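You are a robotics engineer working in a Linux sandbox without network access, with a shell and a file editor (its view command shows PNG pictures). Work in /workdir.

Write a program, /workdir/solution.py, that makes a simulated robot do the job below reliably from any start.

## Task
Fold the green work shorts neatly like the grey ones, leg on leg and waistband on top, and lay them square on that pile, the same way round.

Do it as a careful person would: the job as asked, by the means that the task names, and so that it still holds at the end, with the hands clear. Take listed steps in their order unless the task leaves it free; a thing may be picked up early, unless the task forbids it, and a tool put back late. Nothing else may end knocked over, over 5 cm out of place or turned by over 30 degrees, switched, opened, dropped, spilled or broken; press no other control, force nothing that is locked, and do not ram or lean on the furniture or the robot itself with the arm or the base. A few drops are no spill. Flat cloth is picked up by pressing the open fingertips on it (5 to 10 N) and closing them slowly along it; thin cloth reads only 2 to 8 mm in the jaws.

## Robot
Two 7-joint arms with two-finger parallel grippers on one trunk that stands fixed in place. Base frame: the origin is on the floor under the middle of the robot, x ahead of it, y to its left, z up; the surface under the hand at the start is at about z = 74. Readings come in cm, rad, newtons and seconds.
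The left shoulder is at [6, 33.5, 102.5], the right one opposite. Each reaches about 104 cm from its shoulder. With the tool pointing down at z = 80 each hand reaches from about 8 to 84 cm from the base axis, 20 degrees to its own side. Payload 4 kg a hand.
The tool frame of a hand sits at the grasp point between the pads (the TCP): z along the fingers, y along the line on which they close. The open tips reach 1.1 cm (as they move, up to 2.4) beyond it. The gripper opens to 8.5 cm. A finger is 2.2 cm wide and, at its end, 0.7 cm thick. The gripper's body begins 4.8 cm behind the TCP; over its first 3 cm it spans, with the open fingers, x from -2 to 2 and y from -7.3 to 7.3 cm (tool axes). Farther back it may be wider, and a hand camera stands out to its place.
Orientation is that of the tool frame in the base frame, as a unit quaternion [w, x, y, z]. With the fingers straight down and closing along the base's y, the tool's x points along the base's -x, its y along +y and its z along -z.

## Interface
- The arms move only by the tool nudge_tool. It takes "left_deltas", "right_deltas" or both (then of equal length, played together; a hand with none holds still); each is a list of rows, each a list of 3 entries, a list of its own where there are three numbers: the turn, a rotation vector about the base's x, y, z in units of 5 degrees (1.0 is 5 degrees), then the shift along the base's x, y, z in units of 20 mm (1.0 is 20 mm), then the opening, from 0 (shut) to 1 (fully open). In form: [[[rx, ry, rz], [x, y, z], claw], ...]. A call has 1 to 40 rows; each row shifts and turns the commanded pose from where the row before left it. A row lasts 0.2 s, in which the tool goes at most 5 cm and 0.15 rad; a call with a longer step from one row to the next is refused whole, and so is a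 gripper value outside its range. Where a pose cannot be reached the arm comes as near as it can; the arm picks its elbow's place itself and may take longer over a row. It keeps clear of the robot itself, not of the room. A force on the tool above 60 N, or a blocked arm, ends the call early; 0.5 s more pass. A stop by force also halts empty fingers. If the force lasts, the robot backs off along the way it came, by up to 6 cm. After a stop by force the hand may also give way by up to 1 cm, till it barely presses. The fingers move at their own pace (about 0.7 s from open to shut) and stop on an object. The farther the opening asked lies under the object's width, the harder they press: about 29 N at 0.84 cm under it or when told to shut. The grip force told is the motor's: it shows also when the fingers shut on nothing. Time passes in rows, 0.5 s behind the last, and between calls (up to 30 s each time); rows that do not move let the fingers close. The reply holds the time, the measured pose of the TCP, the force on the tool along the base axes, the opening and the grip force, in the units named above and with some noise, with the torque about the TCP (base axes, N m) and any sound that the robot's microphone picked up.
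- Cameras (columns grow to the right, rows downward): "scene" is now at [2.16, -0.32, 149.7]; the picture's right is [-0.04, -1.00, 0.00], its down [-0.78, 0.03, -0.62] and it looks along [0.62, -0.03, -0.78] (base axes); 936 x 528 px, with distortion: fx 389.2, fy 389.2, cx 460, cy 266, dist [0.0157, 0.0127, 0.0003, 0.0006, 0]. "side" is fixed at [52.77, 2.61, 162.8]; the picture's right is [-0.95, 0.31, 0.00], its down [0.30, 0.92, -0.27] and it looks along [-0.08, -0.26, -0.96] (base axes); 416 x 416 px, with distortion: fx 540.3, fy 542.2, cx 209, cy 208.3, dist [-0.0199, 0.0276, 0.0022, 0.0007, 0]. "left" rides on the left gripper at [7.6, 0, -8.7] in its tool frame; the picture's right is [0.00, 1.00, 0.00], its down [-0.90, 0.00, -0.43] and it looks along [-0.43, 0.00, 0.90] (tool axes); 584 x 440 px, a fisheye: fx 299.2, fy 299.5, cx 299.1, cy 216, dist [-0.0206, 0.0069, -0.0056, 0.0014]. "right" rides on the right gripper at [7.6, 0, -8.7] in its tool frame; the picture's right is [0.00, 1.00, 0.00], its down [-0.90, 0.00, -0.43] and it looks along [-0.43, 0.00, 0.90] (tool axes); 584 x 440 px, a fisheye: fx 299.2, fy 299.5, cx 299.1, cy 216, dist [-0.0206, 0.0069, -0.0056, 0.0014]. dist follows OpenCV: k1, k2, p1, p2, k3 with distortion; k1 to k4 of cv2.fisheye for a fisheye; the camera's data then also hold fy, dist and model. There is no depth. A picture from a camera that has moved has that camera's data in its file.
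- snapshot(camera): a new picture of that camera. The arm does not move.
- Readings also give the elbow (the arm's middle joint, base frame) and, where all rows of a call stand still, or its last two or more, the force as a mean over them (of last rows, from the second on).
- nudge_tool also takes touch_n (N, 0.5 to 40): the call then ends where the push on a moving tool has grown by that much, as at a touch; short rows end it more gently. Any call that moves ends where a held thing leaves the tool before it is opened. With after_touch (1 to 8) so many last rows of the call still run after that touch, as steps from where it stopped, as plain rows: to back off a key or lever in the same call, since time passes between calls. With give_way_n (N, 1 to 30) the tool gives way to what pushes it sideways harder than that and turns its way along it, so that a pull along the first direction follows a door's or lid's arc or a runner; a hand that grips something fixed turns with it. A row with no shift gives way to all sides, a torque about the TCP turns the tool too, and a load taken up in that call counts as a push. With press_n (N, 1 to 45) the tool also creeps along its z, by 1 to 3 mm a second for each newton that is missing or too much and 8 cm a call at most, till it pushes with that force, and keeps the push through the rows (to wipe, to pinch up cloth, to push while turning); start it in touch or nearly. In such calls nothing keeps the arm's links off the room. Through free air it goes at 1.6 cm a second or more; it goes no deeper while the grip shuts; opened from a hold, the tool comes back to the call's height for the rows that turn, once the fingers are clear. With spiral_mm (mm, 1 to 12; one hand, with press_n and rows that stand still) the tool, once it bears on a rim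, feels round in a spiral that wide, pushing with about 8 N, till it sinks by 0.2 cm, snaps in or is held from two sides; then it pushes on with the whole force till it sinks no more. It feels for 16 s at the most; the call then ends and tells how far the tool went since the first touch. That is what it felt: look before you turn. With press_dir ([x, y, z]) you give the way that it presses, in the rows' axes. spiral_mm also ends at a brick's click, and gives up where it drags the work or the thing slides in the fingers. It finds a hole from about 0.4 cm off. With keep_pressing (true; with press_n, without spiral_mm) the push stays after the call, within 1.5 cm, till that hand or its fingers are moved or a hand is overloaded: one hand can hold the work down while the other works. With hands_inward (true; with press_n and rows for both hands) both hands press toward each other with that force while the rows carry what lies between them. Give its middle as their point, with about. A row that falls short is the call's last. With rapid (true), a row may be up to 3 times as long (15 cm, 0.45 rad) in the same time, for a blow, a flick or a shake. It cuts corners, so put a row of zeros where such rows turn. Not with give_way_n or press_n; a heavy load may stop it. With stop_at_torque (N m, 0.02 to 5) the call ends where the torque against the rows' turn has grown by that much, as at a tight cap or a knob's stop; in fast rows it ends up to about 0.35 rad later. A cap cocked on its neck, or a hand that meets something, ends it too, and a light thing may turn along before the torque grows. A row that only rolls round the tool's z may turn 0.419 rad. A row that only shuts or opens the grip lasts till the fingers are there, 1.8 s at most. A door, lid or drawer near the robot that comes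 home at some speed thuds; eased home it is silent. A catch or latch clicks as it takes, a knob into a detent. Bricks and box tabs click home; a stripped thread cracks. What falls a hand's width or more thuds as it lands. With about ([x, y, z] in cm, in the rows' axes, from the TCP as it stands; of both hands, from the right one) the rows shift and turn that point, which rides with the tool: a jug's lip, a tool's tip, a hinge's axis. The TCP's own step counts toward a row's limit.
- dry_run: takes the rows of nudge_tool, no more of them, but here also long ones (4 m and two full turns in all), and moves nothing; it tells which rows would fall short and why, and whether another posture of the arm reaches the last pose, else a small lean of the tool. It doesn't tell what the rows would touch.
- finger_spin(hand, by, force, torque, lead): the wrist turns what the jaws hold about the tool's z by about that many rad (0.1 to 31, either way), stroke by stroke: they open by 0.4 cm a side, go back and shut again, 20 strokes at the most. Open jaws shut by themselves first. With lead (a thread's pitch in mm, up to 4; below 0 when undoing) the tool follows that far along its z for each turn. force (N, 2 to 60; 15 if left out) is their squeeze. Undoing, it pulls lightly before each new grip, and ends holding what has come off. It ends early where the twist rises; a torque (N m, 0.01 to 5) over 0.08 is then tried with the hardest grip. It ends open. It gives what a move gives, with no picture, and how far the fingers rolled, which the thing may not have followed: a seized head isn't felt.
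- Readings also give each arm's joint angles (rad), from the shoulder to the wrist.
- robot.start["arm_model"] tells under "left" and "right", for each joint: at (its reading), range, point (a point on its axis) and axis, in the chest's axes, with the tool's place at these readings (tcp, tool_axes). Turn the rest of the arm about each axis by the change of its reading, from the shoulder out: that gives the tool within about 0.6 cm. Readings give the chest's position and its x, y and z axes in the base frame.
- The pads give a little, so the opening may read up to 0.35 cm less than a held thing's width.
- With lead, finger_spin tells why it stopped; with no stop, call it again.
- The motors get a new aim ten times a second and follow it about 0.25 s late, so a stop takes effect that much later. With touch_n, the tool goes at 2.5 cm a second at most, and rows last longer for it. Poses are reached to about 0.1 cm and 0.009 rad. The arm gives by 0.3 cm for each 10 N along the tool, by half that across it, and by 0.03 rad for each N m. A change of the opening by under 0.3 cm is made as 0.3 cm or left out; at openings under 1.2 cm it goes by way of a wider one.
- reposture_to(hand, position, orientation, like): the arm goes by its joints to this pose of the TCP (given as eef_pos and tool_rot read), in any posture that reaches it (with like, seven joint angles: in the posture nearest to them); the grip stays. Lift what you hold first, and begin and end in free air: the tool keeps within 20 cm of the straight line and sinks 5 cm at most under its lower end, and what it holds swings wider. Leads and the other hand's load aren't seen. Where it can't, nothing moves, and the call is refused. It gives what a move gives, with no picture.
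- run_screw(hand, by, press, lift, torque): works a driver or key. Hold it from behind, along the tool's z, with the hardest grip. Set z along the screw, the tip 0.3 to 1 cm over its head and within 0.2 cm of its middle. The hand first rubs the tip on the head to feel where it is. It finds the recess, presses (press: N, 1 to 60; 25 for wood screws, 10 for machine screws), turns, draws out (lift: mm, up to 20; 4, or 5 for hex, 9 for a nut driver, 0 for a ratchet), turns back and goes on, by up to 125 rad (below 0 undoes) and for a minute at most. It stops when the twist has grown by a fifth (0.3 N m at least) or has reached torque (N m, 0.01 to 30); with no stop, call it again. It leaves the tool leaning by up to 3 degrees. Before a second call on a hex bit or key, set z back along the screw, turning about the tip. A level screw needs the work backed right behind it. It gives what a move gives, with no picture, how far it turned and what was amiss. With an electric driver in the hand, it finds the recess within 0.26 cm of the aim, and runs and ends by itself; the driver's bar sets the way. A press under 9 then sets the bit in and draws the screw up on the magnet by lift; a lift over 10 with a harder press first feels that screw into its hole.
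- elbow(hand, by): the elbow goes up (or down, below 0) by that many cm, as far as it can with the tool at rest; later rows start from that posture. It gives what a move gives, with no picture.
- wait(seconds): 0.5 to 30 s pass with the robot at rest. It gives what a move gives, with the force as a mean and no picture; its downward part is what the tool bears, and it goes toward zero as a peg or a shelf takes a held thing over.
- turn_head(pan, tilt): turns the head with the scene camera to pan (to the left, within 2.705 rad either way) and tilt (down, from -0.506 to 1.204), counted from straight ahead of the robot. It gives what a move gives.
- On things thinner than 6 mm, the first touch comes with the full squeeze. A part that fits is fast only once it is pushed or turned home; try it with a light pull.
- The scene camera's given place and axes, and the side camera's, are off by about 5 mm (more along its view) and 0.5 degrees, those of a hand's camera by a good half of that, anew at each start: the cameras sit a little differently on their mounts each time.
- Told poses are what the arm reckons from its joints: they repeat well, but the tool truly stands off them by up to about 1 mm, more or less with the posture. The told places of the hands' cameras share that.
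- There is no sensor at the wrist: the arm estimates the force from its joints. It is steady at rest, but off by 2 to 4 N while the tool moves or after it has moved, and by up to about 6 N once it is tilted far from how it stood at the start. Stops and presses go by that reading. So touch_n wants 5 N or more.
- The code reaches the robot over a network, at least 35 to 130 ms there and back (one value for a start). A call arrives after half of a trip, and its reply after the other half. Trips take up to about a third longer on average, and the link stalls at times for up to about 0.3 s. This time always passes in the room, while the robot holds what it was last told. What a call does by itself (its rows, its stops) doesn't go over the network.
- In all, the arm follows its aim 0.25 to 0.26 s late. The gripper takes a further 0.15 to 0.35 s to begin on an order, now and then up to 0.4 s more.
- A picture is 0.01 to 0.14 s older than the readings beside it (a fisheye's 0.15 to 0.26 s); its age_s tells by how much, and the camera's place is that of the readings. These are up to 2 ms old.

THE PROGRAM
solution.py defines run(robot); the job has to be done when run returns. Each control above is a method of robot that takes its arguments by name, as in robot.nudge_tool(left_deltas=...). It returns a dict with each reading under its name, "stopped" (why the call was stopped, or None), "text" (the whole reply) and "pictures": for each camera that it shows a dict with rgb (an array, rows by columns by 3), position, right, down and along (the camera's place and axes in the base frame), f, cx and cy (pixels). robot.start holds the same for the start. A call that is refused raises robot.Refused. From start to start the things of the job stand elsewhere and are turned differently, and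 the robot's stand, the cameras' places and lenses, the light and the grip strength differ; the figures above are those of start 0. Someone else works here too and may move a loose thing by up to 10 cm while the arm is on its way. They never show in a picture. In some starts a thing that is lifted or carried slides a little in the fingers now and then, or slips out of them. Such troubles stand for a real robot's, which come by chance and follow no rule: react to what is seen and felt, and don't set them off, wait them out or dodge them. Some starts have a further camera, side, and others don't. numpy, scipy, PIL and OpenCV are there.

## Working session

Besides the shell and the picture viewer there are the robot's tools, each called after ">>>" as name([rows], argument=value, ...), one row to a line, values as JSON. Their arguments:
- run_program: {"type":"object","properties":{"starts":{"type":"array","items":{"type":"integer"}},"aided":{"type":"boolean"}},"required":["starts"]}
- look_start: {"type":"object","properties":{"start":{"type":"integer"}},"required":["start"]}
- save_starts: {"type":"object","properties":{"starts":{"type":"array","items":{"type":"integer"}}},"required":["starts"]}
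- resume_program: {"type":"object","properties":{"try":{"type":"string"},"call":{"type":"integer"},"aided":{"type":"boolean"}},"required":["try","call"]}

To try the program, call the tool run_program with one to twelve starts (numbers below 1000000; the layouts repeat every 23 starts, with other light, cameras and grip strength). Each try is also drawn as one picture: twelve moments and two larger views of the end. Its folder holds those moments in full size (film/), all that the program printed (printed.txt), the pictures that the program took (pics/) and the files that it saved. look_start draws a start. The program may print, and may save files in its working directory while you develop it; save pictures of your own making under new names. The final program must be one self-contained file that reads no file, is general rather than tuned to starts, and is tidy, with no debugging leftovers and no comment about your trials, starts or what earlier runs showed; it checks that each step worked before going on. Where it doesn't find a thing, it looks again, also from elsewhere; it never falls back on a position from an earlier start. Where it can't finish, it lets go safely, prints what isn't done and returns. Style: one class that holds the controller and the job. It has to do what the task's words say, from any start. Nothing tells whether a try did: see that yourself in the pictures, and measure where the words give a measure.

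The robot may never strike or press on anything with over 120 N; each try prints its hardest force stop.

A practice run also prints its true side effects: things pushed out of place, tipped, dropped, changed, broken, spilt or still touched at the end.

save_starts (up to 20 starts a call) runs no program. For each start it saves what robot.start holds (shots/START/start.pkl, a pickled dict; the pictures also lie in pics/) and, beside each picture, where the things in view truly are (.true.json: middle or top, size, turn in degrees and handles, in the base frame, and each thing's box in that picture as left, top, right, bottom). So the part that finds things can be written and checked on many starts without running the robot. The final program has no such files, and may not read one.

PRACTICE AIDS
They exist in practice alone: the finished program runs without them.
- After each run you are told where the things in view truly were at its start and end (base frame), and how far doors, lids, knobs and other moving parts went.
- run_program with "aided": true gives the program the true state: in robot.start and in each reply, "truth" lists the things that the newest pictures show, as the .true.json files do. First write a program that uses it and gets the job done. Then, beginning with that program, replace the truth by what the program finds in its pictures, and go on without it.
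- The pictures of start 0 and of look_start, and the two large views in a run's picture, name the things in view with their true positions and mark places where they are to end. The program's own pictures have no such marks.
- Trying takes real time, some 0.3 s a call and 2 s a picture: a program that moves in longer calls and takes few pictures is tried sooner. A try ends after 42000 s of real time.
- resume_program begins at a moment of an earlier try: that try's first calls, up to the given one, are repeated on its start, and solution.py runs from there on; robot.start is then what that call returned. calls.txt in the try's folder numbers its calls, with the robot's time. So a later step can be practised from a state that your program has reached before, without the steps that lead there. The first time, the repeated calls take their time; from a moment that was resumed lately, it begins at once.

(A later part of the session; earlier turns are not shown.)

```bash
cd /workdir; cat dev/src/40_fold.py dev/src/90_job.py
```

```text
    # ----------------------------------------------------------------- folding

    def lay_leg(self):
        """Held by one side seam, the shorts hang open: swing the lower leg out and trail it on the
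        table until it lies flat. Raising the hem first makes the waistband hang straight."""
        crease, (runway, far) = self.crease, self.runway(self.crease)
        self.carry([self.bar(self.work, 22, 0, 137, SEAM, 15)], back=80, rest=4)
        self.carry([self.bar(runway, far - 1, 0, 138, SEAM, 2), self.bar(runway, far - 2, 0, 129, SEAM),
                    self.bar(runway, 0.7 * far, 0, 121, SEAM),
                    self.bar((self.out_of(runway, [18, 2]), crease[1] - 18), 0, 0, 106, SEAM, 4),
                    self.bar(crease, -9, 0, TABLE + 20, SEAM, 10)], back=80)
        self.leg = self.leg_between(*self.out_of(crease, LANDING))

    def turn_over(self):
        """Change to the corners of the other leg, which lie flat and can be taken by their very tips."""
        self.lay_leg()
        return self.take_seam

    def take_seam(self):
        """Put the held seam down, well in from the table's edge, and take the other one."""
        ahead = max(-4, 8 - self.into(self.table, self.out_of(self.crease, [0, 20]))[0])
        self.carry([self.bar((self.out_of(self.crease, [ahead, 20]), self.crease[1] + 13), 0, -20.5, TABLE + 4, 41)], back=80)
        self.release(HANDS)
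        self.pinch_tips({hand: (self.out_of(self.leg, CORNER[hand]), self.crease[1] - 135 * side) for hand, side in SIDE.items()},
                        opening=4.6, inside=1.2, reverse=30)
        self.lift(4)
        self.note("span", self.span())
        return self.lay_again if abs(self.span() - SEAM - 1) < 3 else self.stretch

    def lay_again(self):
        self.carry([self.bar((self.crease[0], self.crease[1] + 8), 14, 0, 100, SEAM, 8), self.bar(self.work, 20, 0, 122, SEAM, 12)], back=80)
        self.lay_leg()
        return self.fold_legs

    def leg_between(self, waist, hem):
        """The frame of a leg whose outer corners are at these points."""
        yaw = self.bearing(hem - waist) - self.bearing(LEG[6] - LEG[1])
        return self.out_of(((waist + hem) / 2, yaw), -(LEG[1] + LEG[6]) / 2), yaw

    def fold_legs(self):
        """Lay the held leg on the other, the waist corner first, so that the curved seam rolls out flat."""
        def go(left, right):
            self.move({hand: [self.holding(hand, self.spot(self.leg, down, out, TABLE + height), self.leg[1] - 90 + 45 * SIDE[hand])
                              for down, out, height in path] for hand, path in zip(HANDS, (left, right))}, pace=3)

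        corners = {hand: self.out_of(self.leg, CORNER[hand]) for hand in HANDS}
        go([(1.5, 0, 14), (1, 5, 13), (1, 9, 12)], [(45, 0, 25), (44.5, 8, 22), (44, 17, 18)])
        shapes = {hand: self.close_view(hand, corners[hand], 30) for hand in HANDS}
        waist, hem = (self.tip_of(shapes[hand], near=corners[hand], within=12)[0] for hand in HANDS)
        self.leg = self.leg_between(waist, hem)
        hem_line = self.depth_in(shapes["right"], self.out_of(self.leg, np.linspace(LEG[6], LEG[7], 7)[1:5]))
        self.note("close", self.into(self.crease, waist), self.into(self.crease, hem), np.linalg.norm(waist - hem), hem_line)
        if np.linalg.norm(waist - hem) < SEAM + 1 or hem_line.min() < -2.2:
            print("The lower leg doesn't lie flat.")
            return self.take_seam
        go([(1, 15.3, 6.5)] + [(1, 16.8, 1.6)] * 3, [(43.3, 25, 13), (39.5, 25.5, 11), (41, 27, 6), (44, 28, 1.6)])
        self.release(HANDS)
        self.fallback = self.check_legs
        return self.check_legs

    def check_legs(self):
        """See whether the legs lie on each other; if not, lift the upper one again."""
        self.park()
        self.measure_pile(self.out_of(self.pile["frame"], [12, -13]))
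        shape = self.inspect("right", "green", self.out_of(self.leg, [24, 14]), TABLE + 0.7, self.leg[1] + 90)
        self.leg, depths = self.fit_leg(shape, self.leg)
        self.note("half", shape["area"], *[np.array([depth.min(), depth.max()]) for depth in depths])
        misfit = abs(np.hstack(depths)).max()
        if misfit < 2.3:
            return self.take_middle
        print("The legs don't lie evenly on each other.")
        if misfit > 8:
            return self.take_corner
        self.pinch_tips({"left": (self.out_of(self.leg, LEG[1]), self.leg[1] - 45), "right": (self.out_of(self.leg, LEG[6]), self.leg[1] - 135)},
                        opening=4.0, inside=3.0, reverse=30)
        return self.stretch

    def take_middle(self):
        """Pinch both legs at each end of the line of the second fold; lifted there, they hang folded.
        To keep the arms apart the left hand turns rather than the right, which would twist the hems."""
        outward, options = self.leg[1] + 90, {hand: [] for hand in HANDS}
        points = dict(zip(HANDS, self.out_of(self.leg, [[self.pile["length"] - 1.1, INSET], [self.pile["length"] - 0.4, 25]])))
        for hand, turn, lean in itertools.product(HANDS, range(0, 61, 10), range(2, 51, 6)):
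            with contextlib.suppress(RuntimeError):
                pose = self.touch_pose(hand, points[hand], outward - turn * SIDE[hand], WIDE, 6.0, give=0, preferred=lean, reverse=99)
                options[hand].append((turn ** 2 / (30 if hand == "left" else 2), pose))
        if not all(options.values()):
            raise RuntimeError("the hands cannot get at the fold")
        poses = self.roomiest(options)
        self.note("middle", *[np.array([self.wrap(p[3] - outward), np.linalg.norm(p[4:]), self.skeleton(h, p)[1]]) for h, p in poses.items()])
        self.opening.update(left=WIDE, right=WIDE)
        self.travel({"right": poses["right"]})
        self.untwist(["right"], inward=0.1)
        self.travel({"left": poses["left"]})
        self.shut_on_cloth({hand: self.raised(pose, -5) for hand, pose in poses.items()}, 8.0)
        self.held = {hand: outward + 90 * (SIDE[hand] - 1) - pose[3] for hand, pose in poses.items()}
        self.check_hold()
        return self.lay_on_pile

    def descent(self, span):
        """Places for both hands that trail the hanging fold onto the pile, waistband first, and drag
        it smooth. Where an arm is too short for the pile's far end, they come in at a slant and then
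        swing square. Where the left one is too short even for that, they end left of the place, and
        the way that the right hand still has to pull the shorts is given too."""
        pile, aside = self.pile["frame"], -INSET - 0.7 - 0.035 * self.wrap(self.held["left"])
        ends = {"left": np.array([WIDE / 2 + 0.5, aside]), "right": np.array([WIDE / 2 + 0.3, aside - span])}
        for hand, end in ends.items():      # a hand that leans out holds the fold behind its fingertips
            reach = end - self.into(pile, SHOULDER[hand])
            end[0] += 0.1 * reach[0] * max(0, 1 - ARM / np.linalg.norm(reach))
        square = self.bearing(ends["right"] - ends["left"]) + self.allowance[2]
        for pull, drag, slant in sorted(itertools.product(range(10), range(5, -5, -3), range(-30, 40, 2)),
                                        key=lambda choice: 10 * choice[0] - 2 * choice[1] + abs(choice[2])):
            stations = []
            for way, height, share in ((self.pile["length"] - 2 + drag, 24.3, 1), (max(19, 16 + drag), 16.5, 1), (8, 9.8, 1),
                                       (2.5, 5, 0.6), (0.5, 3.2, -0.1), (0, 2.3 + 0.02 * abs(slant), 0)):
                left = ends["left"] + self.allowance[:2] + [-0.15 * pull, 1.15 * pull] + way * self.unit(slant)
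                right = left + span * self.unit(square + share * slant)
                stations.append({"left": self.spot(pile, *left, PILE + height), "right": self.spot(pile, *right, PILE + height)})
            if all(self.in_reach(hand, point, 70) for points in reversed(stations) for hand, point in points.items()):
                self.note("swing", pull, drag, slant, *ends.values())
                return stations, pull
        raise RuntimeError("the pile is out of the hands' reach")

    def lay_on_pile(self):
        """Lift the fold, so that the shorts hang doubled, carry them over and lay them on the pile."""
        def on_the_way(share, height):
            place = start["left"][:2] + share * (stations[0]["left"] - start["left"])[:2]
            first, last = (self.bearing(ends["right"] - ends["left"]) for ends in (start, stations[0]))
            ridge = span * self.unit(first + share * self.wrap(last - first))
            return {"left": np.array([*place, height]), "right": np.array([*place + ridge, height])}

        start, span = {hand: self.pose_now(hand)[:3] for hand in HANDS}, self.span() - 1
        stations, pull = self.descent(span)
        self.lift(5)
        self.carry([on_the_way(*stage) for stage in ((0, 95), (0.2, 102), (0.5, 105), (0.75, 105), (1, 105))], pace=3.5, rest=3)
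        cells = self.silhouette()
        self.note("parcel", cells[:, 0].max(), len(cells) / 4)
        if cells[:, 0].max() > self.pile["length"] + 5:
            raise RuntimeError("the fold has fallen open")
        self.carry(stations, pace=3)
        if pull:
            self.release(["left"], 2.2)
            self.move({"right": self.pose_now("right") + np.r_[pull * self.unit(self.pile["frame"][1] - 90), 0, 0, 0, 0]}, pace=1)
        self.release(HANDS, 3.5)
        self.fallback = self.check_pile
        clear = {hand: self.hover_over(self.pose_now(hand)) for hand in HANDS}
        self.move({hand: self.pose_at(hand, pose[:3], pose[3], min(30, np.linalg.norm(pose[4:]))) for hand, pose in clear.items()})
        return self.check_pile

    def check_pile(self):
        """Measure how the shorts lie on the pile; begin again if they aren't neat and square on it."""
        pile = self.pile["frame"]
        self.park()
        self.opening["right"] = JAW
        shape = self.inspect("right", "green", self.out_of(pile, [13, -14]), PILE + 1.2, pile[1])
        parcel = self.measure_parcel(shape, pile[1])
        outline, own = self.into(pile, shape["edge"]), self.into(parcel["frame"], shape["edge"])
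        edges = np.array([outline.min(0) - [0.1, -self.pile["width"] - 0.8], outline.max(0) - [self.pile["length"] + 0.8, 0.3]])
        sticking_out = max(-own[:, 0].min(), own[:, 1].max(), own[:, 0].max() - parcel["length"])
        miss = np.array([*self.into(pile, parcel["frame"][0]) - [0.4, -0.4], self.wrap(parcel["frame"][1] - pile[1])])
        self.note("final", self.into(pile, parcel["frame"][0]), parcel["frame"][1] - pile[1], parcel["length"], parcel["width"], parcel["skew"],
                  "edges", edges, "out", sticking_out, shape["area"])
        faults = [fault for fault, found in (
            ("off the pile's edges", abs(edges).max() > 2.2),
            ("not the size of the grey ones", abs(edges[1] - edges[0]).max() > 2.4),
            ("not square", sticking_out > 1.5 or abs(parcel["skew"]) > 7),
            ("tucked under at the hems", self.depth_in(shape, self.out_of(parcel["frame"], [17, -26]))[0] < 0)) if found]
        if not faults:
            return None
        if self.reading["clock"] > PATIENCE - 400:
            print(f"Not done: the folded shorts are {' and '.join(faults)}.")
            return None
        print(f"The folded shorts are {' and '.join(faults)}.")
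        self.allowance = np.clip(self.allowance - 0.5 * miss, [-2, -2, -6], [2, 2, 6])
        return self.take_corner

    # --------------------------------------------------------------------- job

    def note(self, *values):
        pass

    def do(self, step):
        return step()

    def recover(self):
        """Go on from whatever the hands still hold."""
        self.misses += 1
        if self.crease is None:
            return self.survey
        empty = [hand for hand in HANDS if hand not in self.held]
        if empty:
            self.release(empty)
        for hand in empty:
            if self.pose_now(hand)[2] < TRANSIT:
                with contextlib.suppress(RuntimeError):
                    self.move({hand: self.hover_over(self.pose_now(hand))})
        if self.held:
            self.fallback = self.take_corner
            return self.take_lowest
        return self.fallback if self.misses < 3 else self.take_corner

    def run(self):
        step = self.survey
        while step and self.reading["clock"] < PATIENCE and self.misses < 8:
            self.tries[step.__name__] += 1
            try:
                step = self.do(step)
            except RuntimeError as trouble:
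                print(f"Setback: {trouble}.")
                step = self.recover
        if step:
            print("Not done: the green shorts don't lie neatly folded on the pile.")
        for last in ([self.put_down] if self.held else []) + [lambda: self.release(HANDS)] + ([self.park] if self.work else []):
            try:
                last()
            except RuntimeError as trouble:
                print(f"While letting go: {trouble}.")


def run(robot):
    ShortsFolder(robot).run()
```

```bash
cd /workdir; cat dev/x_lay.py
```

```text
VARIANTS=[(1,0),(1,-7),(1,-13),(0,-7),(0,-13)]
def _hem(self,tag):
    C=np.array((getattr(self.robot,'truth',None) or {}).get('own_corners',np.zeros((4,3))))
    h=C[np.argmin(C[:2,2])]; w=C[2+np.argmin(C[2:,2])]
    self.note(tag,self.reading['clock']*1.0,np.array([*self.into(self.crease,h),h[2]-74]),np.array([*self.into(self.crease,w),w[2]-74]))
def _lay_leg(self):
    crease, (runway, far) = self.crease, self.runway(self.crease)
    n=self.tries['lay_again']; k=int(abs(self.table[0][0])*100)
    swing,r=VARIANTS[(n+k)%5] if 0<n<=5 else (1,-10)
    def at(way, aside, yaw, z, rise=0):
        return self.bar((self.out_of(runway, [way, aside]), crease[1] + yaw), 0, 0, z, SEAM, rise)
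    way=lambda p: self.into(runway,(p['left']+p['right'])/2)[0]
    top=at(48 if swing else 55,0.85*r,-28,136,r); land=at(min(48,way(top)+4) if swing else 54,0.85*r,-28,129,r); w=way(land)
    self.note('variant',swing,r,way(top),w)
    rest=[at(max(0.7*w,min(34,w-4)),0.75*r,-28,121,r),at(18,0.2*r,-18,106,3+0.4*r),self.bar(crease,-9,0,TABLE+20,SEAM,10)]
    if r==0: self.carry([self.bar(self.work, 22, 0, 137, SEAM, 15)], back=80)
    if swing:
        self.carry([at(way(top)-16,0.4*r,-14,137,r)],back=80,rest=6); _hem(self,'pre')
        self.carry([top,land,rest[0]],back=80,pace=[7.6,4.7,4.7],rapid=True)
    else:
        self.carry([self.bar(self.work, 22, -5, 137, SEAM, r)], back=80,rest=2); _hem(self,'pre')
        self.carry([top,land,rest[0]],back=80)
    _hem(self,'landed')
    self.carry(rest[1:],back=80); _hem(self,'laid')
    if hasattr(self.robot,'truth'): self.turn_head(self.spot(self.work,20,-5,TABLE)); self.look('scene')
    self.leg = self.leg_between(*self.out_of(self.crease, LANDING))
def _fold_legs(self):
    def go(left, right):
        self.move({hand: [self.holding(hand, self.spot(self.leg, down, out, TABLE + height), self.leg[1] - 90 + 45 * SIDE[hand])
                          for down, out, height in path] for hand, path in zip(HANDS, (left, right))}, pace=3)
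    if self.tries['lay_again']<5 and self.reading['clock']<290 and hasattr(self.robot,'truth'): return self.take_seam
    corners = {hand: self.out_of(self.leg, CORNER[hand]) for hand in HANDS}
    go([(1.5, 0, 14), (1, 5, 13), (1, 9, 12)], [(45, 0, 25), (44.5, 8, 22), (44, 17, 18)])
    shapes = {hand: self.close_view(hand, corners[hand], 30) for hand in HANDS}
    waist, hem = (self.tip_of(shapes[hand], near=corners[hand], within=12)[0] for hand in HANDS)
    self.leg = self.leg_between(waist, hem)
    hem_line = self.depth_in(shapes["right"], self.out_of(self.leg, np.linspace(LEG[6], LEG[7], 7)[1:5]))
    self.note("close", self.into(self.crease, waist), self.into(self.crease, hem), np.linalg.norm(waist - hem), hem_line)
    if np.linalg.norm(waist - hem) < SEAM:
        return self.take_seam
    go([(1, 15.3, 6.5)] + [(1, 16.8, 1.6)] * 3, [(43.3, 25, 13), (39.5, 25.5, 11), (41, 27, 6), (44, 28, 1.6)])
    self.release(HANDS)
    self.fallback = self.check_legs
    return self.check_legs
Dev.lay_leg = _lay_leg; Dev.fold_legs=_fold_legs
```

```bash
cd /workdir; cat dev/src/20_sight.py dev/src/30_spread.py
```

```text
    # ------------------------------------------------------------------- sight

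    @staticmethod
    def project(camera, points):
        """Pixels at which a camera sees points."""
        offset = np.asarray(points, float) - np.asarray(camera["position"])
        x, y, z = (offset @ np.asarray(camera[axis]) for axis in ("right", "down", "along"))
        k = list(camera.get("dist", [0] * 5))
        if camera.get("model") == "fisheye":
            radius = np.maximum(np.hypot(x, y), 1e-9)
            angle = np.arctan2(radius, z)
            scale = angle * np.polyval([*k[3::-1], 1], angle ** 2) / radius
            u, v = x * scale, y * scale
        else:
            a, b = x / np.maximum(z, 1e-3), y / np.maximum(z, 1e-3)
            r2 = np.minimum(a * a + b * b, 9)
            scale = np.polyval([k[4], k[1], k[0], 1], r2)
            u = a * scale + 2 * k[2] * a * b + k[3] * (r2 + 2 * a * a)
            v = b * scale + k[2] * (r2 + 2 * b * b) + 2 * k[3] * a * b
        return np.stack([camera["cx"] + camera["f"] * u, camera["cy"] + camera.get("fy", camera["f"]) * v], -1)

    @staticmethod
    def colours(camera):
        """Masks of table top, green and grey. A camera's colour cast shifts all hues alike, so the
        table's hue is found as the one from which the other two lie at their known distances."""
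        red, green, blue = np.log(cv2.GaussianBlur(camera["rgb"].astype(np.float32), (0, 0), 1.0) + 2).transpose(2, 0, 1)
        tint, cool, lit = red + blue - 2 * green, blue - red, green > np.log(40)
        counts = np.histogram2d(tint[lit], cool[lit], 200, [[-1, 1], [-1, 1]])[0]
        common = np.log1p(cv2.GaussianBlur(counts, (0, 0), 2.0) / 10)
        score = (2 * common + np.roll(common, 25, 0) + np.roll(common, (-11, -21), (0, 1)))[76:99, 48:100]
        best = (np.array(np.unravel_index(score.argmax(), score.shape)) + [76.5, 48.5]) / 100 - 1
        tint, cool = tint - best[0], cool - best[1]
        beige = (abs(tint) < 0.06) & (abs(cool) < 0.08) & lit
        light = green - np.median(green[beige] if beige.any() else green)
        return {"table": beige & (light > -0.45),
                "green": (tint < -0.11) & (tint > -0.55) & (abs(cool) < 0.25) & (green > np.log(22)),
                "grey": (tint > 0.02) & (cool > 0.11) & (light < 0.1)}

    def sample(self, camera, image, points):
        """An image's values at a grid of points in space."""
        pixels = np.clip(self.project(camera, points), -10, 1e4).astype(np.float32)
        return cv2.remap(image.astype(np.float32), pixels[..., 0], pixels[..., 1], cv2.INTER_LINEAR)

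    def top_view(self, camera, image, corner, size, height, cell=CELL):
        """An image resampled on a level plane; rows run along x and columns along y from a corner."""
        steps = np.arange(0, size, cell)
        x, y = np.meshgrid(corner[0] + steps, corner[1] + steps, indexing="ij")
        return self.sample(camera, image, np.dstack([x, y, np.full_like(x, height)])), np.dstack([x, y])

    @staticmethod
    def largest(mask):
        """The largest blob of a mask, with its holes filled, and its outline as (row, column)."""
        mask = cv2.morphologyEx(mask.astype(np.uint8), cv2.MORPH_OPEN, np.ones((3, 3), np.uint8))
        outlines = cv2.findContours(mask, cv2.RETR_EXTERNAL, cv2.CHAIN_APPROX_NONE)[0]
        if not outlines:
            return mask, np.zeros((0, 2))
        outline = max(outlines, key=cv2.contourArea)
        return cv2.drawContours(np.zeros_like(mask), [outline], -1, 1, -1), outline[:, 0, ::-1].astype(float)

    def shape_of(self, camera, colour, centre, radius, height):
        """Top view of the largest thing of a colour on the table around a centre, or None."""
        corner = np.asarray(centre[:2], float) - radius
        view, grid = self.top_view(camera, self.colours(camera)[colour], corner, 2 * radius, height)
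        ahead, aside = self.into(self.table, grid).transpose(2, 0, 1)
        mask, outline = self.largest((view > 0.5) & (ahead > -3) & (aside < 0.5) & (aside > 2.5 - self.table_width))
        if mask.sum() * CELL ** 2 < 6:
            return None
        depth = cv2.distanceTransform(mask, cv2.DIST_L2, 5) - cv2.distanceTransform(1 - mask, cv2.DIST_L2, 5)
        hidden = np.uint8(self.top_view(camera, camera["clear"], corner, 2 * radius, height)[0] < 0.5)
        hidden[[0, -1]] = hidden[:, [0, -1]] = 1
        seen = cv2.dilate(hidden, np.ones((5, 5), np.uint8))[tuple(np.int32(outline).T)] == 0
        if seen.sum() < 10:
            return None
        return {"corner": corner, "cells": grid[mask > 0], "edge": corner + outline[seen] * CELL,
                "cover": grid[(mask | hidden) > 0], "area": mask.sum() * CELL ** 2,
                "depth": cv2.GaussianBlur(np.float64(depth) * CELL, (0, 0), 1.0)}

    @staticmethod
    def depth_in(shape, points):
        """How far points lie inside a shape (below 0: outside)."""
        return map_coordinates(shape["depth"], ((np.atleast_2d(points) - shape["corner"]) / CELL).T, order=1, mode="nearest")

    def tip_of(self, shape, direction=None, near=None, within=np.inf):
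        """A sharp tip of a shape as (point, way inward): the one that stands out in a direction,
        else the one near a point, else the sharpest of all."""
        edge, cells = shape["edge"], shape["cover"]
        around = cKDTree(cells)
        score = -30 * around.query_ball_point(edge, 2.9, return_length=True) * CELL ** 2 / (np.pi * 2.9 ** 2)
        if direction is not None:
            score += edge @ self.unit(direction)
        if near is not None:
            distance = np.linalg.norm(edge - near, axis=1)
            if distance.min() > within:
                raise RuntimeError("the cloth is not where it was")
            score -= np.where(distance > within, np.inf, 0.7 * distance * (direction is None))
        point = edge[score.argmax()]
        return point, self.bearing(cells[around.query_ball_point(point, 3.0)].mean(0) - point)

    def silhouette(self):
        """The hanging shorts as the head camera sees them: cells as (way down from the hands, way
        to the left of their middle), in the upright plane through the hands."""
        hands = [hand for hand in HANDS if hand in self.held]
        tips = np.array([self.pose_now(hand)[:3] for hand in hands])
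        middle = tips.mean(0)
        across = self.bearing(tips[0] - tips[1]) if len(tips) == 2 else self.bearing(middle) + 90
        self.turn_head(middle - [0, 0, 32])
        camera = self.look("scene")
        down, aside = np.meshgrid(np.arange(-4, 80, VIEW_CELL), np.arange(-45, 45, VIEW_CELL), indexing="ij")
        points = middle + np.dstack([aside[..., None] * self.unit(across), -down])
        mask, _ = self.largest(self.sample(camera, self.colours(camera)["green"], points) > 0.5)
        cells = np.column_stack([down[mask > 0], aside[mask > 0]])
        for hand, offset in zip(hands, (tips[:, :2] - middle[:2]) @ self.unit(across)):
            if (np.linalg.norm(cells - [0, offset], axis=1) < 40 / len(hands)).sum() * VIEW_CELL ** 2 < 15:
                del self.held[hand]
                raise RuntimeError(f"the shorts don't hang from the {hand} hand")
        return cells

    def edge_line(self, points, direction):
        """Direction and one point of the straight line along which most of the points lie."""
        if len(points) < 10:
            raise RuntimeError("the folded shorts have no straight edge")
        dx, dy, x, y = cv2.fitLine(np.float32(points), cv2.DIST_HUBER, 0.3, 0.01, 0.01).ravel()
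        return (self.bearing([dx, dy]) - direction + 90) % 180 - 90 + direction, np.array([x, y], float)

    def find_table(self, cameras):
        """Take the frame and width of the table under the green shorts from pictures; tell whether they show them."""
        corner = np.array([0.0, -130.0])
        top, green = np.max([[self.top_view(camera, masks[colour], corner, 240, TABLE, VIEW_CELL)[0] for colour in ("table", "green")]
                             for camera, masks in zip(cameras, map(self.colours, cameras))], axis=0) > 0.5
        solid, heap = (cv2.morphologyEx(np.uint8(mask), cv2.MORPH_OPEN, np.ones((11, 11), np.uint8)) for mask in (top | green, green))
        parts = cv2.connectedComponents(solid)[1]
        part = np.bincount(parts[self.largest(heap)[0] > 0], minlength=1).argmax()
        mask, outline = self.largest(parts == part)
        if part == 0 or mask.sum() * VIEW_CELL ** 2 < 4000:
            return False
        edge = corner + outline * VIEW_CELL
        turns = np.arange(-45, 45, 0.5)
        piles = [sum((np.bincount(np.int32(axis - axis.min())) ** 2).sum() for axis in self.into((0, yaw), edge).T)
                 for yaw in turns]
        yaw = turns[np.argmax(piles)]
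        ahead, aside = self.into((0, yaw), edge).T
        front = ahead < np.percentile(ahead, 3) + 80
        sides = []
        for values, within in ((ahead[front], 25), (-aside[front], 25), (aside, 8)):
            values = values[values < np.percentile(values, 2) + within]
            mode = values.min() + np.convolve(np.bincount(np.int32(values - values.min())), [1, 1]).argmax()
            on_line = values[abs(values - mode) < 2]
            if len(on_line) * VIEW_CELL < 45:
                return False
            sides.append(np.median(on_line))
        self.table = (self.out_of((0, yaw), [sides[0], -sides[1]]), yaw)
        self.table_width = -sides[1] - sides[2]
        return 90 < self.table_width < 110

    def measure_parcel(self, shape, yaw=None):
        """Measures of folded shorts: a frame at the corner where their two folds meet, with the
        first axis toward the waistband, and their length and width. Without a yaw to start from,
        the gap between waistband and hems tells which way round they lie."""
        edge = shape["edge"]
        if yaw is None:
            yaw = min(cv2.minAreaRect(np.float32(edge))[2] + np.arange(4) * 90,
                      key=lambda turn: (edge @ self.unit(turn - 45)).max() - shape["cells"].mean(0) @ self.unit(turn - 45))
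        for _ in range(3):
            ahead, aside = self.into((0, yaw), edge).T
            along, across = (ahead - ahead.min()) / np.ptp(ahead), (aside.max() - aside) / np.ptp(aside)
            side_yaw, side = self.edge_line(edge[(across < 0.25) & (abs(along - 0.5) < 0.36)], yaw)
            fold_yaw, fold = self.edge_line(edge[(along < 0.25) & (abs(across - 0.46) < 0.33)], yaw + 90)
            yaw = (side_yaw + fold_yaw - 90) / 2
        frame = (self.out_of((0, yaw), [fold @ self.unit(yaw), side @ self.unit(yaw + 90)]), self.wrap(yaw))
        ahead, aside = self.into(frame, edge).T
        band = (ahead > 0.7 * ahead.max()) & (aside < -2.5) & (aside > -14)
        return {"frame": frame, "length": float(np.median(ahead[band])) if band.any() else 0.0,
                "width": float(-np.percentile(aside, 2)), "skew": fold_yaw - 90 - side_yaw}

    def fit_leg(self, shape, frame):
        """Fit one leg's outline to a shape, from a first guess of its frame. Gives the frame and,
        for each stretch of the outline, how far inside the shape its points lie."""
        stretches = [np.linspace(a, b, 3 + int(np.linalg.norm(a - b) / 1.5))[1:-1] for a, b in zip(LEG, np.roll(LEG, -1, 0))]
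        points = np.vstack(stretches)
        fit = least_squares(lambda p: self.depth_in(shape, self.out_of((p[:2], p[2]), points)),
                            [*frame[0], frame[1]], loss="soft_l1", f_scale=0.5, x_scale=[1, 1, 2])
        frame = (fit.x[:2], fit.x[2])
        return frame, [self.depth_in(shape, self.out_of(frame, stretch)) for stretch in stretches]

    # ------------------------------------------------------------------ survey

    def survey(self):
        """Find the table and the pile, and choose the place of work."""
        cameras = [self.robot.start["pictures"]["scene"]]
        for apart, point in ((41, [55, -14]), (18, [50, -40]), (41, [55, 15]), (18, [35, -50])):
            self.move({hand: self.pose_at(hand, [38, apart * side, 96], (apart - 21) * side) for hand, side in SIDE.items()})
            self.untwist(HANDS)
            self.turn_head(np.array([*point, TABLE]))
            cameras.append(self.look("scene"))
            if self.find_table(cameras):
                break
        else:
            raise RuntimeError("the table with the shorts is not in sight")
        self.measure_pile(*self.out_of(self.table, [[23, 25 - self.table_width], [50, 30 - self.table_width], [25, -45]]))
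        self.crease = self.choose_crease()
        ahead, aside = self.into(self.table, self.crease[0])
        self.work = (self.out_of(self.table, [min(ahead, 14), aside]), self.table[1])
        self.note("work", self.into(self.table, self.crease[0]), self.crease[1] - self.table[1], self.runway(self.crease)[1],
                  "pile", self.into(self.table, self.pile["frame"][0]), self.pile["frame"][1] - self.table[1])
        return self.take_corner

    def measure_pile(self, *places):
        """Look for the pile at places with the right hand's camera, and measure it from right above."""
        self.opening["right"] = JAW
        for middle in places:
            for _ in range(4):
                shape = self.inspect("right", "grey", middle, PILE, self.table[1])
                if shape is None or shape["area"] < 200:
                    break
                expected, middle = middle, shape["cells"].mean(0)
                if np.linalg.norm(middle - expected) < 5:
                    self.pile = self.measure_parcel(shape)
                    return
        raise RuntimeError("the pile is not in sight")

    def runway(self, crease):
        """The line along which the shorts are trailed onto the table, as a frame at its near end,
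        and its length. It runs at a slant, which draws the hem of the lower leg out sideways."""
        frame, steps = (self.out_of(crease, [-9, 0]), crease[1] - 28), np.arange(60.0)
        distances = [np.linalg.norm(self.out_of(frame, np.column_stack([steps, np.full_like(steps, side * SEAM / 2)]))
                                    - SHOULDER[hand][:2], axis=1) for hand, side in SIDE.items()]
        return frame, steps[np.max(distances, axis=0) < 97].max(initial=0)

    def choose_crease(self):
        """The frame in which the spread shorts are on the free table and best within reach."""
        pile = self.into(self.table, self.pile["frame"][0])[1]

        def score(crease):
            ends = {hand: self.out_of(crease, [-9, 21 * side]) for hand, side in SIDE.items()}
            waist, hem = (self.into(self.table, self.out_of(crease, points)) for points in ([[0, 23], [18, 23]], [[0, -23], [30, -25]]))
            margins = [waist[0, 0] - 5, hem[0, 0] - 5, *(-6 - waist[:, 1]), *(hem[:, 1] - pile), (self.runway(crease)[1] - 46) / 3,
                       *((end[0] - 20) / 2 for end in ends.values()),
                       *((np.linalg.norm(end - SHOULDER[hand][:2]) - 22) / 2 for hand, end in ends.items()),
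                       (99 - np.linalg.norm(self.out_of(crease, [30, -23]) - SHOULDER["right"][:2])) / 2]
            return -np.exp(-np.array(margins)).sum()

        return max(((self.out_of(self.table, [ahead, pile / 2 + aside]), self.table[1] + turn)
                    for turn in range(0, 21, 2) for ahead in range(6, 24) for aside in range(-8, 1)), key=score)

    # --------------------------------------------------------------- spreading

    def take_corner(self):
        """Take the sharpest tip of the shorts that is easy to get at, however they lie; with the
        left hand unless it is far for that one or on the pile's side. Later tries go deeper into
        the cloth, where a narrow pinch takes the top layer alone."""
        def hand_for(point, most):
            return "left" if self.into(self.pile["frame"], middle)[1] > 0 and self.in_reach("left", [*point, TABLE], most) else "right"

        self.fallback = self.take_corner
        self.park()
        middle = self.overview(TABLE + 3)["cells"].mean(0)
        shape = self.inspect(hand_for(middle, 35), "green", middle, self.ground(middle) + 0.7, radius=40)
        ahead, aside = self.into(self.table, shape["edge"]).T
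        distance = np.min([np.linalg.norm(shape["edge"] - shoulder[:2], axis=1) for shoulder in SHOULDER.values()], axis=0)
        easy = (ahead > 2) & (aside < -7) & (distance < 96)
        if easy.any():
            shape["edge"] = shape["edge"][easy]
        tip, attempt = self.tip_of(shape), self.tries["take_corner"] % 3
        if hand_for(tip[0], 48) != hand_for(middle, 35):
            self.park()
        opening, inside = (4.2 + 0.5 * attempt, 4.2) if self.ground(middle) == PILE else [(6.2, 3.9), (4.2, 0.9), (5.2, 2.4)][attempt]
        self.pinch_tips({hand_for(tip[0], 48): tip}, opening, inside)
        return self.take_lowest

    def hang(self, hand, wanted):
        """Let the shorts hang from one hand over the place on the table that is nearest to the
        wanted one and in reach of both hands; gives that place and how far down they hang."""
        def cost(place):
            own, other = (np.linalg.norm(self.out_of(self.table, place) - SHOULDER[name][:2]) for name in (hand, OTHER[hand]))
            return np.linalg.norm(np.subtract(place, wanted)) + 20 * max(0, own - 93, other - 88)

        if OTHER[hand] in self.held:
            self.release([OTHER[hand]])
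        self.park()
        now, place = self.pose_now(hand), np.array(min(itertools.product(range(16, 46), range(-50, -17)), key=cost))
        top = self.holding(hand, self.spot(self.table, *place, 146), self.table[1] - 90 * SIDE[hand])
        rise = self.pose_at(hand, [*(now[:2] + top[:2]) / 2, max(now[2] + 5, 108)], now[3])
        self.move({hand: [self.raised(now, 5), rise, top] if now[2] < 120 else top}, rest=2)
        return place, min(self.silhouette()[:, 0].max(), DIAGONAL)

    def trail(self, hand, places):
        """Take one hand through places over the table, with the cloth trailing behind it."""
        points = [self.spot(self.table, *place) for place in places]
        behind = self.bearing(points[0] - points[-1])
        self.move({hand: [self.holding(hand, point, behind) for point in points]}, pace=4.2)
        return behind

    def take_lowest(self):
        """Let the shorts hang from the newest grip, trail their lowest tip on the table and take it.
        The hand goes farther than it sinks, so that the tip doesn't stay tucked under."""
        if self.tries["take_lowest"] % 6 == 0 or self.misses > 1:
            return self.put_down
        hand = list(self.held)[-1]
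        start, length = self.hang(hand, (42, -34 - 16 * SIDE[hand]))
        ends = np.column_stack([np.arange(16, 40), np.full(24, min(start[1] + 40 * SIDE[hand], -7))])
        end = ends[np.linalg.norm(self.out_of(self.table, ends) - SHOULDER[hand][:2], axis=1).clip(0, 44).argmax()]
        touch, drop = TABLE + length + 2 - 5 * self.misses, np.clip(np.linalg.norm(end - start) - 15, 27, 30)
        behind = self.trail(hand, [(*start, touch), (*(start + end) / 2, touch - 0.38 * drop), (*end, max(touch - drop, 92))])
        tip = self.tip_of(self.overview(), (behind + self.wrap(self.table[1] - 90 * SIDE[hand], behind)) / 2,
                          near=self.out_of(self.table, start), within=26)
        self.pinch_tips({OTHER[hand]: tip}, inside=1.6 if self.tries["take_lowest"] % 3 else 3.5)
        return self.stretch

    def stretch(self):
        """Draw the two tips apart: how far the cloth sags between them and to which side its bulk
        hangs tell which corners they are."""
        first = np.clip(self.span(), 24, 34)
        self.lift(4)
        self.carry([self.bar(self.work, 26, 0, 135, first)])
        self.carry([self.bar(self.work, 26, 0, 135, SEAM - 1)], pace=1.5, rest=2, touch_n=12)
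        if self.span() < SEAM - 3:
            return self.take_lowest
        down, aside = self.silhouette().T
        sag = down[abs(aside) < 4].min(initial=50)
        taut = sag < 5
        self.note("drape", self.span(), sag, down.max(), aside[down > min(32, down.max() - 1)].mean(), len(down) / 4)
        if down.max() < (50 if taut else 42) or len(down) * VIEW_CELL ** 2 < (1200 if taut else 850):
            return self.take_lowest
        bulk = aside[down > 32].mean()
        if taut:
            return self.turn_over if bulk > -3 else self.hand_over
        if abs(bulk) < 4.5 and sag > 10:
            return self.take_waist
        return self.take_apex if bulk > 0 else self.hand_over

    def lay_roughly(self, hand, least_slant):
        """Trail what hangs between the hands onto the table and free a hand; gives the trail's far end
        and direction. It is as near, as slanted and as short as that hand needs to reach there."""
        def on_trail(ahead, slant, way, aside=0.0):
            return self.out_of((self.out_of(self.work, [ahead, 23]), self.work[1] - slant), [way, aside])

        def cost(choice):
            ahead, slant, way = choice
            beyond = np.linalg.norm(on_trail(*choice, -5 - 6 * SIDE[hand]) - SHOULDER[hand][:2]) - 90
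            return 10 * max(0, beyond) + slant - 3 * way - ahead

        span, nearest = self.span() - 2, 8 - self.into(self.table, self.work[0])[0]
        ahead, slant, way = min(itertools.product(np.linspace(4, nearest, 4), range(least_slant, 50, 5), range(26, 41, 2)), key=cost)
        self.note("rough", ahead, slant, way)
        drop = 1.4 * way - 16
        stations = [self.bar((on_trail(ahead, slant, share * way), self.work[1] - share * max(0, 2 * slant - 50)), 0, -span / 2, height, span)
                    for share, height in ((0.75, 133), (1, 123), (0.9, 123 - 0.2 * drop), (0.38, 123 - 0.7 * drop), (0, 123 - drop))]
        stations[-1][hand][2] = 83
        stations.append({name: np.array([*point[:2], 83]) for name, point in stations[-1].items()})
        self.carry(stations, pace=4.2)
        self.release([hand])
        return on_trail(ahead, slant, way, -5 - 6 * SIDE[hand]), self.work[1] - slant

    def take_apex(self):
        """Held by a waist corner (left) and the far hem corner, the shorts hang in a point: the other hem corner."""
        if self.tries["take_apex"] % 3 == 0:
            return self.take_lowest
        end, direction = self.lay_roughly("right", 25)
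        self.note("end", end)
        self.pinch_tips({"right": self.tip_of(self.overview(), direction + 25, near=end, within=16)}, opening=5.5, inside=1.8)
        return self.stretch

    def take_waist(self):
        """Held by both hem corners, the shorts hang with the waist down."""
        if self.tries["take_waist"] % 3 == 0:
            return self.take_lowest
        end, direction = self.lay_roughly("left", 0)
        self.note("end", end)
        self.park()
        self.pinch_tips({"left": self.tip_of(self.overview(), direction + 50, near=end, within=22)})
        return self.stretch

    def put_down(self):
        """Let the shorts sink onto the free table in a heap, for a fresh start."""
        hand = list(self.held)[-1]
        place, _ = self.hang(hand, (38, -34))
        self.trail(hand, [(*place, 135), (22, -28, TABLE + 5)])
        self.release([hand])
        return self.take_corner

    def hand_over(self):
        """The right hand has a waist corner: lay it down for the left hand."""
        (ahead, aside), length = self.hang("right", (45, -38))
        self.trail("right", [(ahead, aside, TABLE + length), (min(ahead, 35), -22, 110), (26, -30, 92), (18, -42, TABLE + 1.5)])
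        corner = self.pose_now("right")[:2]
        self.release(["right"])
        self.park()
        self.pinch_tips({"left": self.tip_of(self.overview(), near=corner, within=10)})
        return self.take_lowest
```

```bash
cd /workdir; cat dev/wrap.py; cat dev/mock.py; cat dev/lg.sh dev/fn.sh dev/t_box.py; ls; ls tries 2>/dev/null | tail -15
```

```text
# ======== dev wrapper
import pickle,time,json,os,glob,traceback
_LOG=open('log.txt','a')
def P(*a): print(*a,file=_LOG,flush=True)
class Spy:
    def __init__(s,r,n=0): s.r=r; s.n=n; s.start=r.start; s.Refused=r.Refused; s.t0=time.time(); s.truth={}; s.k=0; s.tag=''; s.clock=0; s.owner=None
    def __getattr__(s,name):
        def f(**k):
            r=getattr(s.r,name)(**k); s.n+=1
            for t in r.get('truth') or []:
                if t['name']=='green shorts': s.truth=t
            if name=='snapshot':
                s.k+=1; cam=k['camera']; pickle.dump(dict(r['pictures'][cam],truth=s.truth,reading={a:b for a,b in s.owner.reading.items() if a not in('pictures','truth')}),open(f'p{s.k:02d}_{cam}_{s.tag}.pkl','wb'))
                P(f'  {s.n} snap p{s.k:02d} {cam}',s.truth.get('own_corners',''),s.truth.get('top_z',''))
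            else:
                s.clock=r['clock']; w=[l[:200] for l in r['text'].split('\n') if 'leant' in l or 'reach' in l or 'heard' in l or 'sound' in l or 'left the' in l or 'short' in l and 'shorts' not in l]
                o=s.owner; wall=''
                if o.table is not None:
                    d=o.into(o.table,r['right_elbow'])[1]+o.table_width
                    if d<12: wall=f'ELBOW {d:.0f}'
                for h in HANDS:
                    j=r[h+'_joint angles']; e=r[h+'_elbow']
                    if e[0]<10 and abs(e[1])<16: wall+=f' NECK{h[0]}{np.round(e).tolist()}'
                    if j[1]<0.1 or max(abs(j[0]),abs(j[2]),abs(j[4]),abs(j[6]))>2.95 or abs(j[5])>1.98: wall+=f' J{h[0]}{np.round(j,1).tolist()}'.replace(', ',',')
                P(f"  {s.n} t={r['clock']:.0f}/{time.time()-s.t0:.0f}",'P' if 'press_n' in k else '',*[f"{h[0]} {np.round(r[h+'_eef_pos'],1).tolist()} F{np.round(r[h+'_wrist_force']).astype(int).tolist()} g{r[h+'_finger_gap']}" for h in HANDS if h+'_deltas' in k],(r['stopped'] or '')[:150],*w,wall)
            return r
        return f
class Dev(ShortsFolder):
    def note(s,*v): P('   #',*[np.round(x,1).tolist() if isinstance(x,(float,np.ndarray,np.floating)) else x for x in v])
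    def do(s,step):
        name=step.__name__; sp=s.robot; sp.tag=name; P(f'== {name} at call {sp.n} t={sp.clock:.0f}')
        pickle.dump((name,{k:v for k,v in s.__dict__.items() if k!='robot' and not callable(v)}|{'reading':{k:v for k,v in s.reading.items() if k!='pictures'}}),open(f'ck{sp.n}.pkl','wb'))
        if name in CFG.get('stop',[]) and sp.n>CFG.get('call',-1) or sp.clock>CFG.get('until',1e9): raise SystemExit
        try: return step()
        except RuntimeError as e:
            P('!! FAIL',e); s.fails=getattr(s,'fails',0)+1
            if s.fails>CFG.get('fails',0):
                sp.snapshot(camera='scene'); raise SystemExit
            raise
def run(robot):
    sp=Spy(robot,CFG.get('call',0)); d=Dev(sp); sp.owner=d
    try:
        if 'try' in CFG:
            name,st=pickle.load(open(f"/workdir/runs/{CFG['try']}/ck{CFG['call']}.pkl",'rb')); d.__dict__.update(st); d.fails=0
            d.survey=getattr(d,CFG.get('step',name))
        d.run()
    except SystemExit: pass
    except Exception: P(traceback.format_exc()); raise
    P('END')
"""kinematic mock: python dev/mock.py [layouts]"""
import sys,pickle,traceback,numpy as np,cv2
sys.path.insert(0,'/workdir/dev')
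from scipy.spatial.transform import Rotation as Rot
import core
from core import *
T=pickle.load(open('/workdir/dev/tables.pkl','rb'))
class Robot:
    class Refused(Exception): pass
    def __init__(s,n):
        s.start=pickle.load(open(f'/workdir/shots/{n}/start.pkl','rb')); s.st={k:v for k,v in s.start.items() if k!='pictures'}; s.st['stopped']=None; s.t=0; s.warn={}; s.c=None; s.limit=None
    def nudge_tool(s,**k):
        st=dict(s.st); st['stopped']=None
        H=[h for h in HANDS if h+'_deltas' in k]; n=len(k[H[0]+'_deltas']); assert 1<=n<=40 and all(len(k[h+'_deltas'])==n for h in H)
        for i in range(n):
            for h in H:
                r,d,g=k[h+'_deltas'][i]; r=np.radians(np.array(r)*5); d=np.array(d)*2
                if np.linalg.norm(r)>.15*(1+2*('rapid' in k)) or np.linalg.norm(d)>5*(1+2*('rapid' in k)) or not 0<=g<=1: raise s.Refused(f'{r} {d} {g}')
                q=st[h+'_tool_rot']; R=Rot.from_rotvec(r)*Rot.from_quat([*q[1:],q[0]]); q=R.as_quat()
                st[h+'_tool_rot']=[q[3],*q[:3]]; st[h+'_eef_pos']=p=np.array(st[h+'_eef_pos'])+d; st[h+'_finger_gap']=max(.4,g*8.5)
                w=p-30.95*R.apply([0,0,1])-SHOULDER[h]; sp=np.linalg.norm(w)
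                up=np.degrees(np.arcsin(w[2]/sp)+np.arccos(np.clip((sp**2+42**2-31.4**2)/(2*sp*42),-1,1)))
                rel=abs(s.c.wrap(s.c.heading[h]-s.c.away(h,p)))
                for name,v,lim in (('far',sp,73.0),('steep',up,88),('near',-sp,-25),('body',-np.hypot(*p[:2]),-20)):
                    if v>lim: key=(s.c.step_name,h[0],name); s.warn[key]=max(s.warn.get(key,-99),round(v))
            s.t+=.2
            old=s.c.reading; s.c.reading=st; Q={h:s.c.pose_now(h) for h in HANDS}; gp=s.c.gap_between(Q); s.c.reading=old
            for h in HANDS:
                a,b=s.c.skeleton(h,Q[h])
                nk=np.hypot(a[:,0],a[:,1])[a[:,2]>115].min(initial=99)
                if nk<14: key=(s.c.step_name,h[0],'NECK'); s.warn[key]=min(s.warn.get(key,99),round(nk))
                wl=(s.c.into(s.c.table,a)[:,1]+s.c.table_width).min() if s.c.table else 99
                if wl<14 and s.c.step_name not in('lay_on_pile','check_pile'): key=(s.c.step_name,h[0],'wall'); s.warn[key]=min(s.warn.get(key,99),round(wl))
                if b<12: key=(s.c.step_name,h[0],'bend'); s.warn[key]=min(s.warn.get(key,99),round(b))
            if gp<15: key=(s.c.step_name,'gap'); s.warn[key]=min(s.warn.get(key,99),round(gp))
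            if 'touch_n' in k and s.limit and np.linalg.norm(st['left_eef_pos']-st['right_eef_pos'])>s.limit: st['stopped']='touch'; break
        s.t+=.6; s.st=st; return st
    def reposture_to(s,**k): return s.st
    def turn_head(s,**k): s.t+=1; return s.st
    def snapshot(s,camera): return {'pictures':s.start['pictures']}
class Mock(ShortsFolder):
    step_name=''
    def gap_between(s,Q): a,b=(s.skeleton(h,Q[h])[0] for h in HANDS); return np.linalg.norm(a[:,None]-b,axis=2).min()
    def find_table(s,c): s.table,s.table_width=T[s.n]; return True
    def poly(s,P):
        corner=P.min(0)-20; m=np.zeros(tuple(np.int32((np.ptp(P,axis=0)+40)/CELL)),np.uint8); cv2.fillPoly(m,[np.int32((P-corner)/CELL)[:,::-1]],1)
        m,o=s.largest(m); cells=corner+np.argwhere(m)*CELL
        d=cv2.distanceTransform(m,cv2.DIST_L2,5)-cv2.distanceTransform(1-m,cv2.DIST_L2,5)
        return dict(corner=corner,cells=cells,cover=cells,edge=corner+o*CELL,area=len(cells)*CELL**2,depth=cv2.GaussianBlur(d*CELL,(0,0),1.))
    def flat(s,u): return (s.out_of(s.work,[u+17.8,27.8]),s.work[1]-90+14)
    def shape_of(s,camera,colour,centre,radius,height): return s.poly(SHAPES(s,colour))
    def silhouette(s):
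        if s.step_name in('take_lowest','hand_over'): return np.array([[65,0.]])
        if s.step_name=='lay_on_pile': return np.array([[d,a] for d in np.arange(0,24,.5) for a in np.arange(-14,14,.5)])
        if 'take_apex' in s.seq: return np.array([[54,13],[20,-13.],[0 if s.span()>40 else 10,0]]+[[20,0]]*6600)
        return np.array([[44,13],[20,-13.],[15,0]]+[[20,0]]*5000)
    def hang(s,*a): r=super().hang(*a); s.place=r[0]; s.notes.append(('hang',r[0])); return r
    def note(s,*v):
        s.notes.append(v)
    def do(s,step):
        s.step_name=step.__name__; s.seq.append(s.step_name)
        if len(s.seq)>40: return None
        try: return step()
        except RuntimeError as e: s.robot.warn['FAIL '+s.step_name]=str(e); raise SystemExit
exec(open('/workdir/dev/mock_shapes.py').read())
if __name__=='__main__':
  for n in [int(a) for a in sys.argv[1:]] or range(23):
    r=Robot(n); c=Mock(r); r.c=c; c.n=n; c.notes=[]; c.seq=[]
    try: c.run()
    except SystemExit: pass
    print(n,f't={r.t:.0f}',c.seq[-1],*[np.round(np.hstack(v[1:4])).astype(int).tolist() for v in c.notes if v[0] in SHOW],*[f"{'.'.join(k) if isinstance(k,tuple) else k}={v}" for k,v in r.warn.items()])
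#!/bin/bash
# brief logs of a run: lg.sh 034 [starts]
r=$1; shift; ds=""; if [ $# -eq 0 ]; then ds=$(ls -d runs/${r}_*); else for s in $@; do ds="$ds runs/${r}_start$s"; done; fi
for d in $ds; do echo "#### $d"; python - $d/log.txt <<'P'
import sys,re
L=open(sys.argv[1]).read().split('\n'); out=''
for i,l in enumerate(L):
    if l.startswith('=='): out+='\n'+l.replace(' at call','')[3:]+':'
    elif l.startswith('   #'): out+=' |'+l[4:].replace(', ',',')
    elif l.startswith('!!') or 'Error' in l or 'File' in l or l=='END': out+='\n   '+l
    elif ' P ' in l and ' P ' not in L[min(i+1,len(L)-1)]: out+=' g='+'/'.join(re.findall(r'g([\d.]+)',l))
    if re.match(r'  \d+ t=',l):
        t=re.sub(r'^  \d+ t=\S+ ','',re.sub(r'.*g[\d.]+ ','',l)).strip()
        if t and 'changed by as much' not in t: out+=' <'+l.split()[0]+' '+t[:130]+'>'
print(out[1:])
P
done
for d in runs/$1; do grep -h -E "# (half|middle|swing|final)" $d/log.txt | sed -E 's/, /,/g; s/ +# / /' | awk -v d=$d '/half/{h=$2" "$3" "$11} /middle/{m=$0} /swing/{s=$0} /final/{print substr(d,6),h,m,s,$0}'; done
import sys; sys.path.insert(0,'/workdir/dev')
from t_low import *
np.set_printoptions(suppress=True,precision=1,linewidth=200)
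G={23:((64.0,-49.4),-83,(62.3,-51.0),-85),26:((58.1,-47.2),-86,(56.3,-48.8),-88),97:((89.6,-1.7),-56,(88.9,-3.9),-59),55:((65.3,-44.5),-76,(63.8,-46.4),-79),56:((68.7,-56.9),-77,(67.1,-58.7),-79),90:((40.5,-68.2),-103,(38.3,-69.1),-105),29:((53.4,-44.6),-100,(51.2,-45.7),-103)}
for f in sorted(g for a in sys.argv[1:] for g in glob.glob(f'runs/{a}/p*_right_check_pile.pkl')):
    s=load(f); d=f.rsplit('/',1)[0]; st=int(d.split('start')[1])
    n=int(re.search(r'(\d+) snap p'+re.findall(r'/p(\d+)_',f)[0],open(d+'/log.txt').read())[1])
    k=max(c for c in (int(re.findall(r'ck(\d+)',c)[0]) for c in glob.glob(d+'/ck*.pkl')) if c<n); s.__dict__.update(pickle.load(open(f'{d}/ck{k}.pkl','rb'))[1])
    c=cam(s,f); F=s.pile['frame']; sh=s.shape_of(c,'green',s.out_of(F,[13,-14]),34,PILE+1.2); o=s.into(F,sh['edge']); t=c['truth']
    C=s.into(F,t['own_corners']); Q=s.into(F,t['corners'])
    print(d[5:].replace('start',''),'L %.1f W %.1f'%(s.pile['length'],s.pile['width']),'near %.1f far %.1f left %.1f right %.1f'%(o[:,0].min(),o[:,0].max(),o[:,1].max(),o[:,1].min()),'| hems',C[0],C[1],'waist',C[2],C[3],'neck',s.into(F,t['neck']),'mid',s.into(F,t['centre']),*(['grey',s.into(F,G[st][0]),round(G[st][1]+90-F[1],1),s.into(F,G[st][2])] if st in G and '076' in d else []))
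__pycache__
dev
out
pics
runs
shots
solution.py
start0
```

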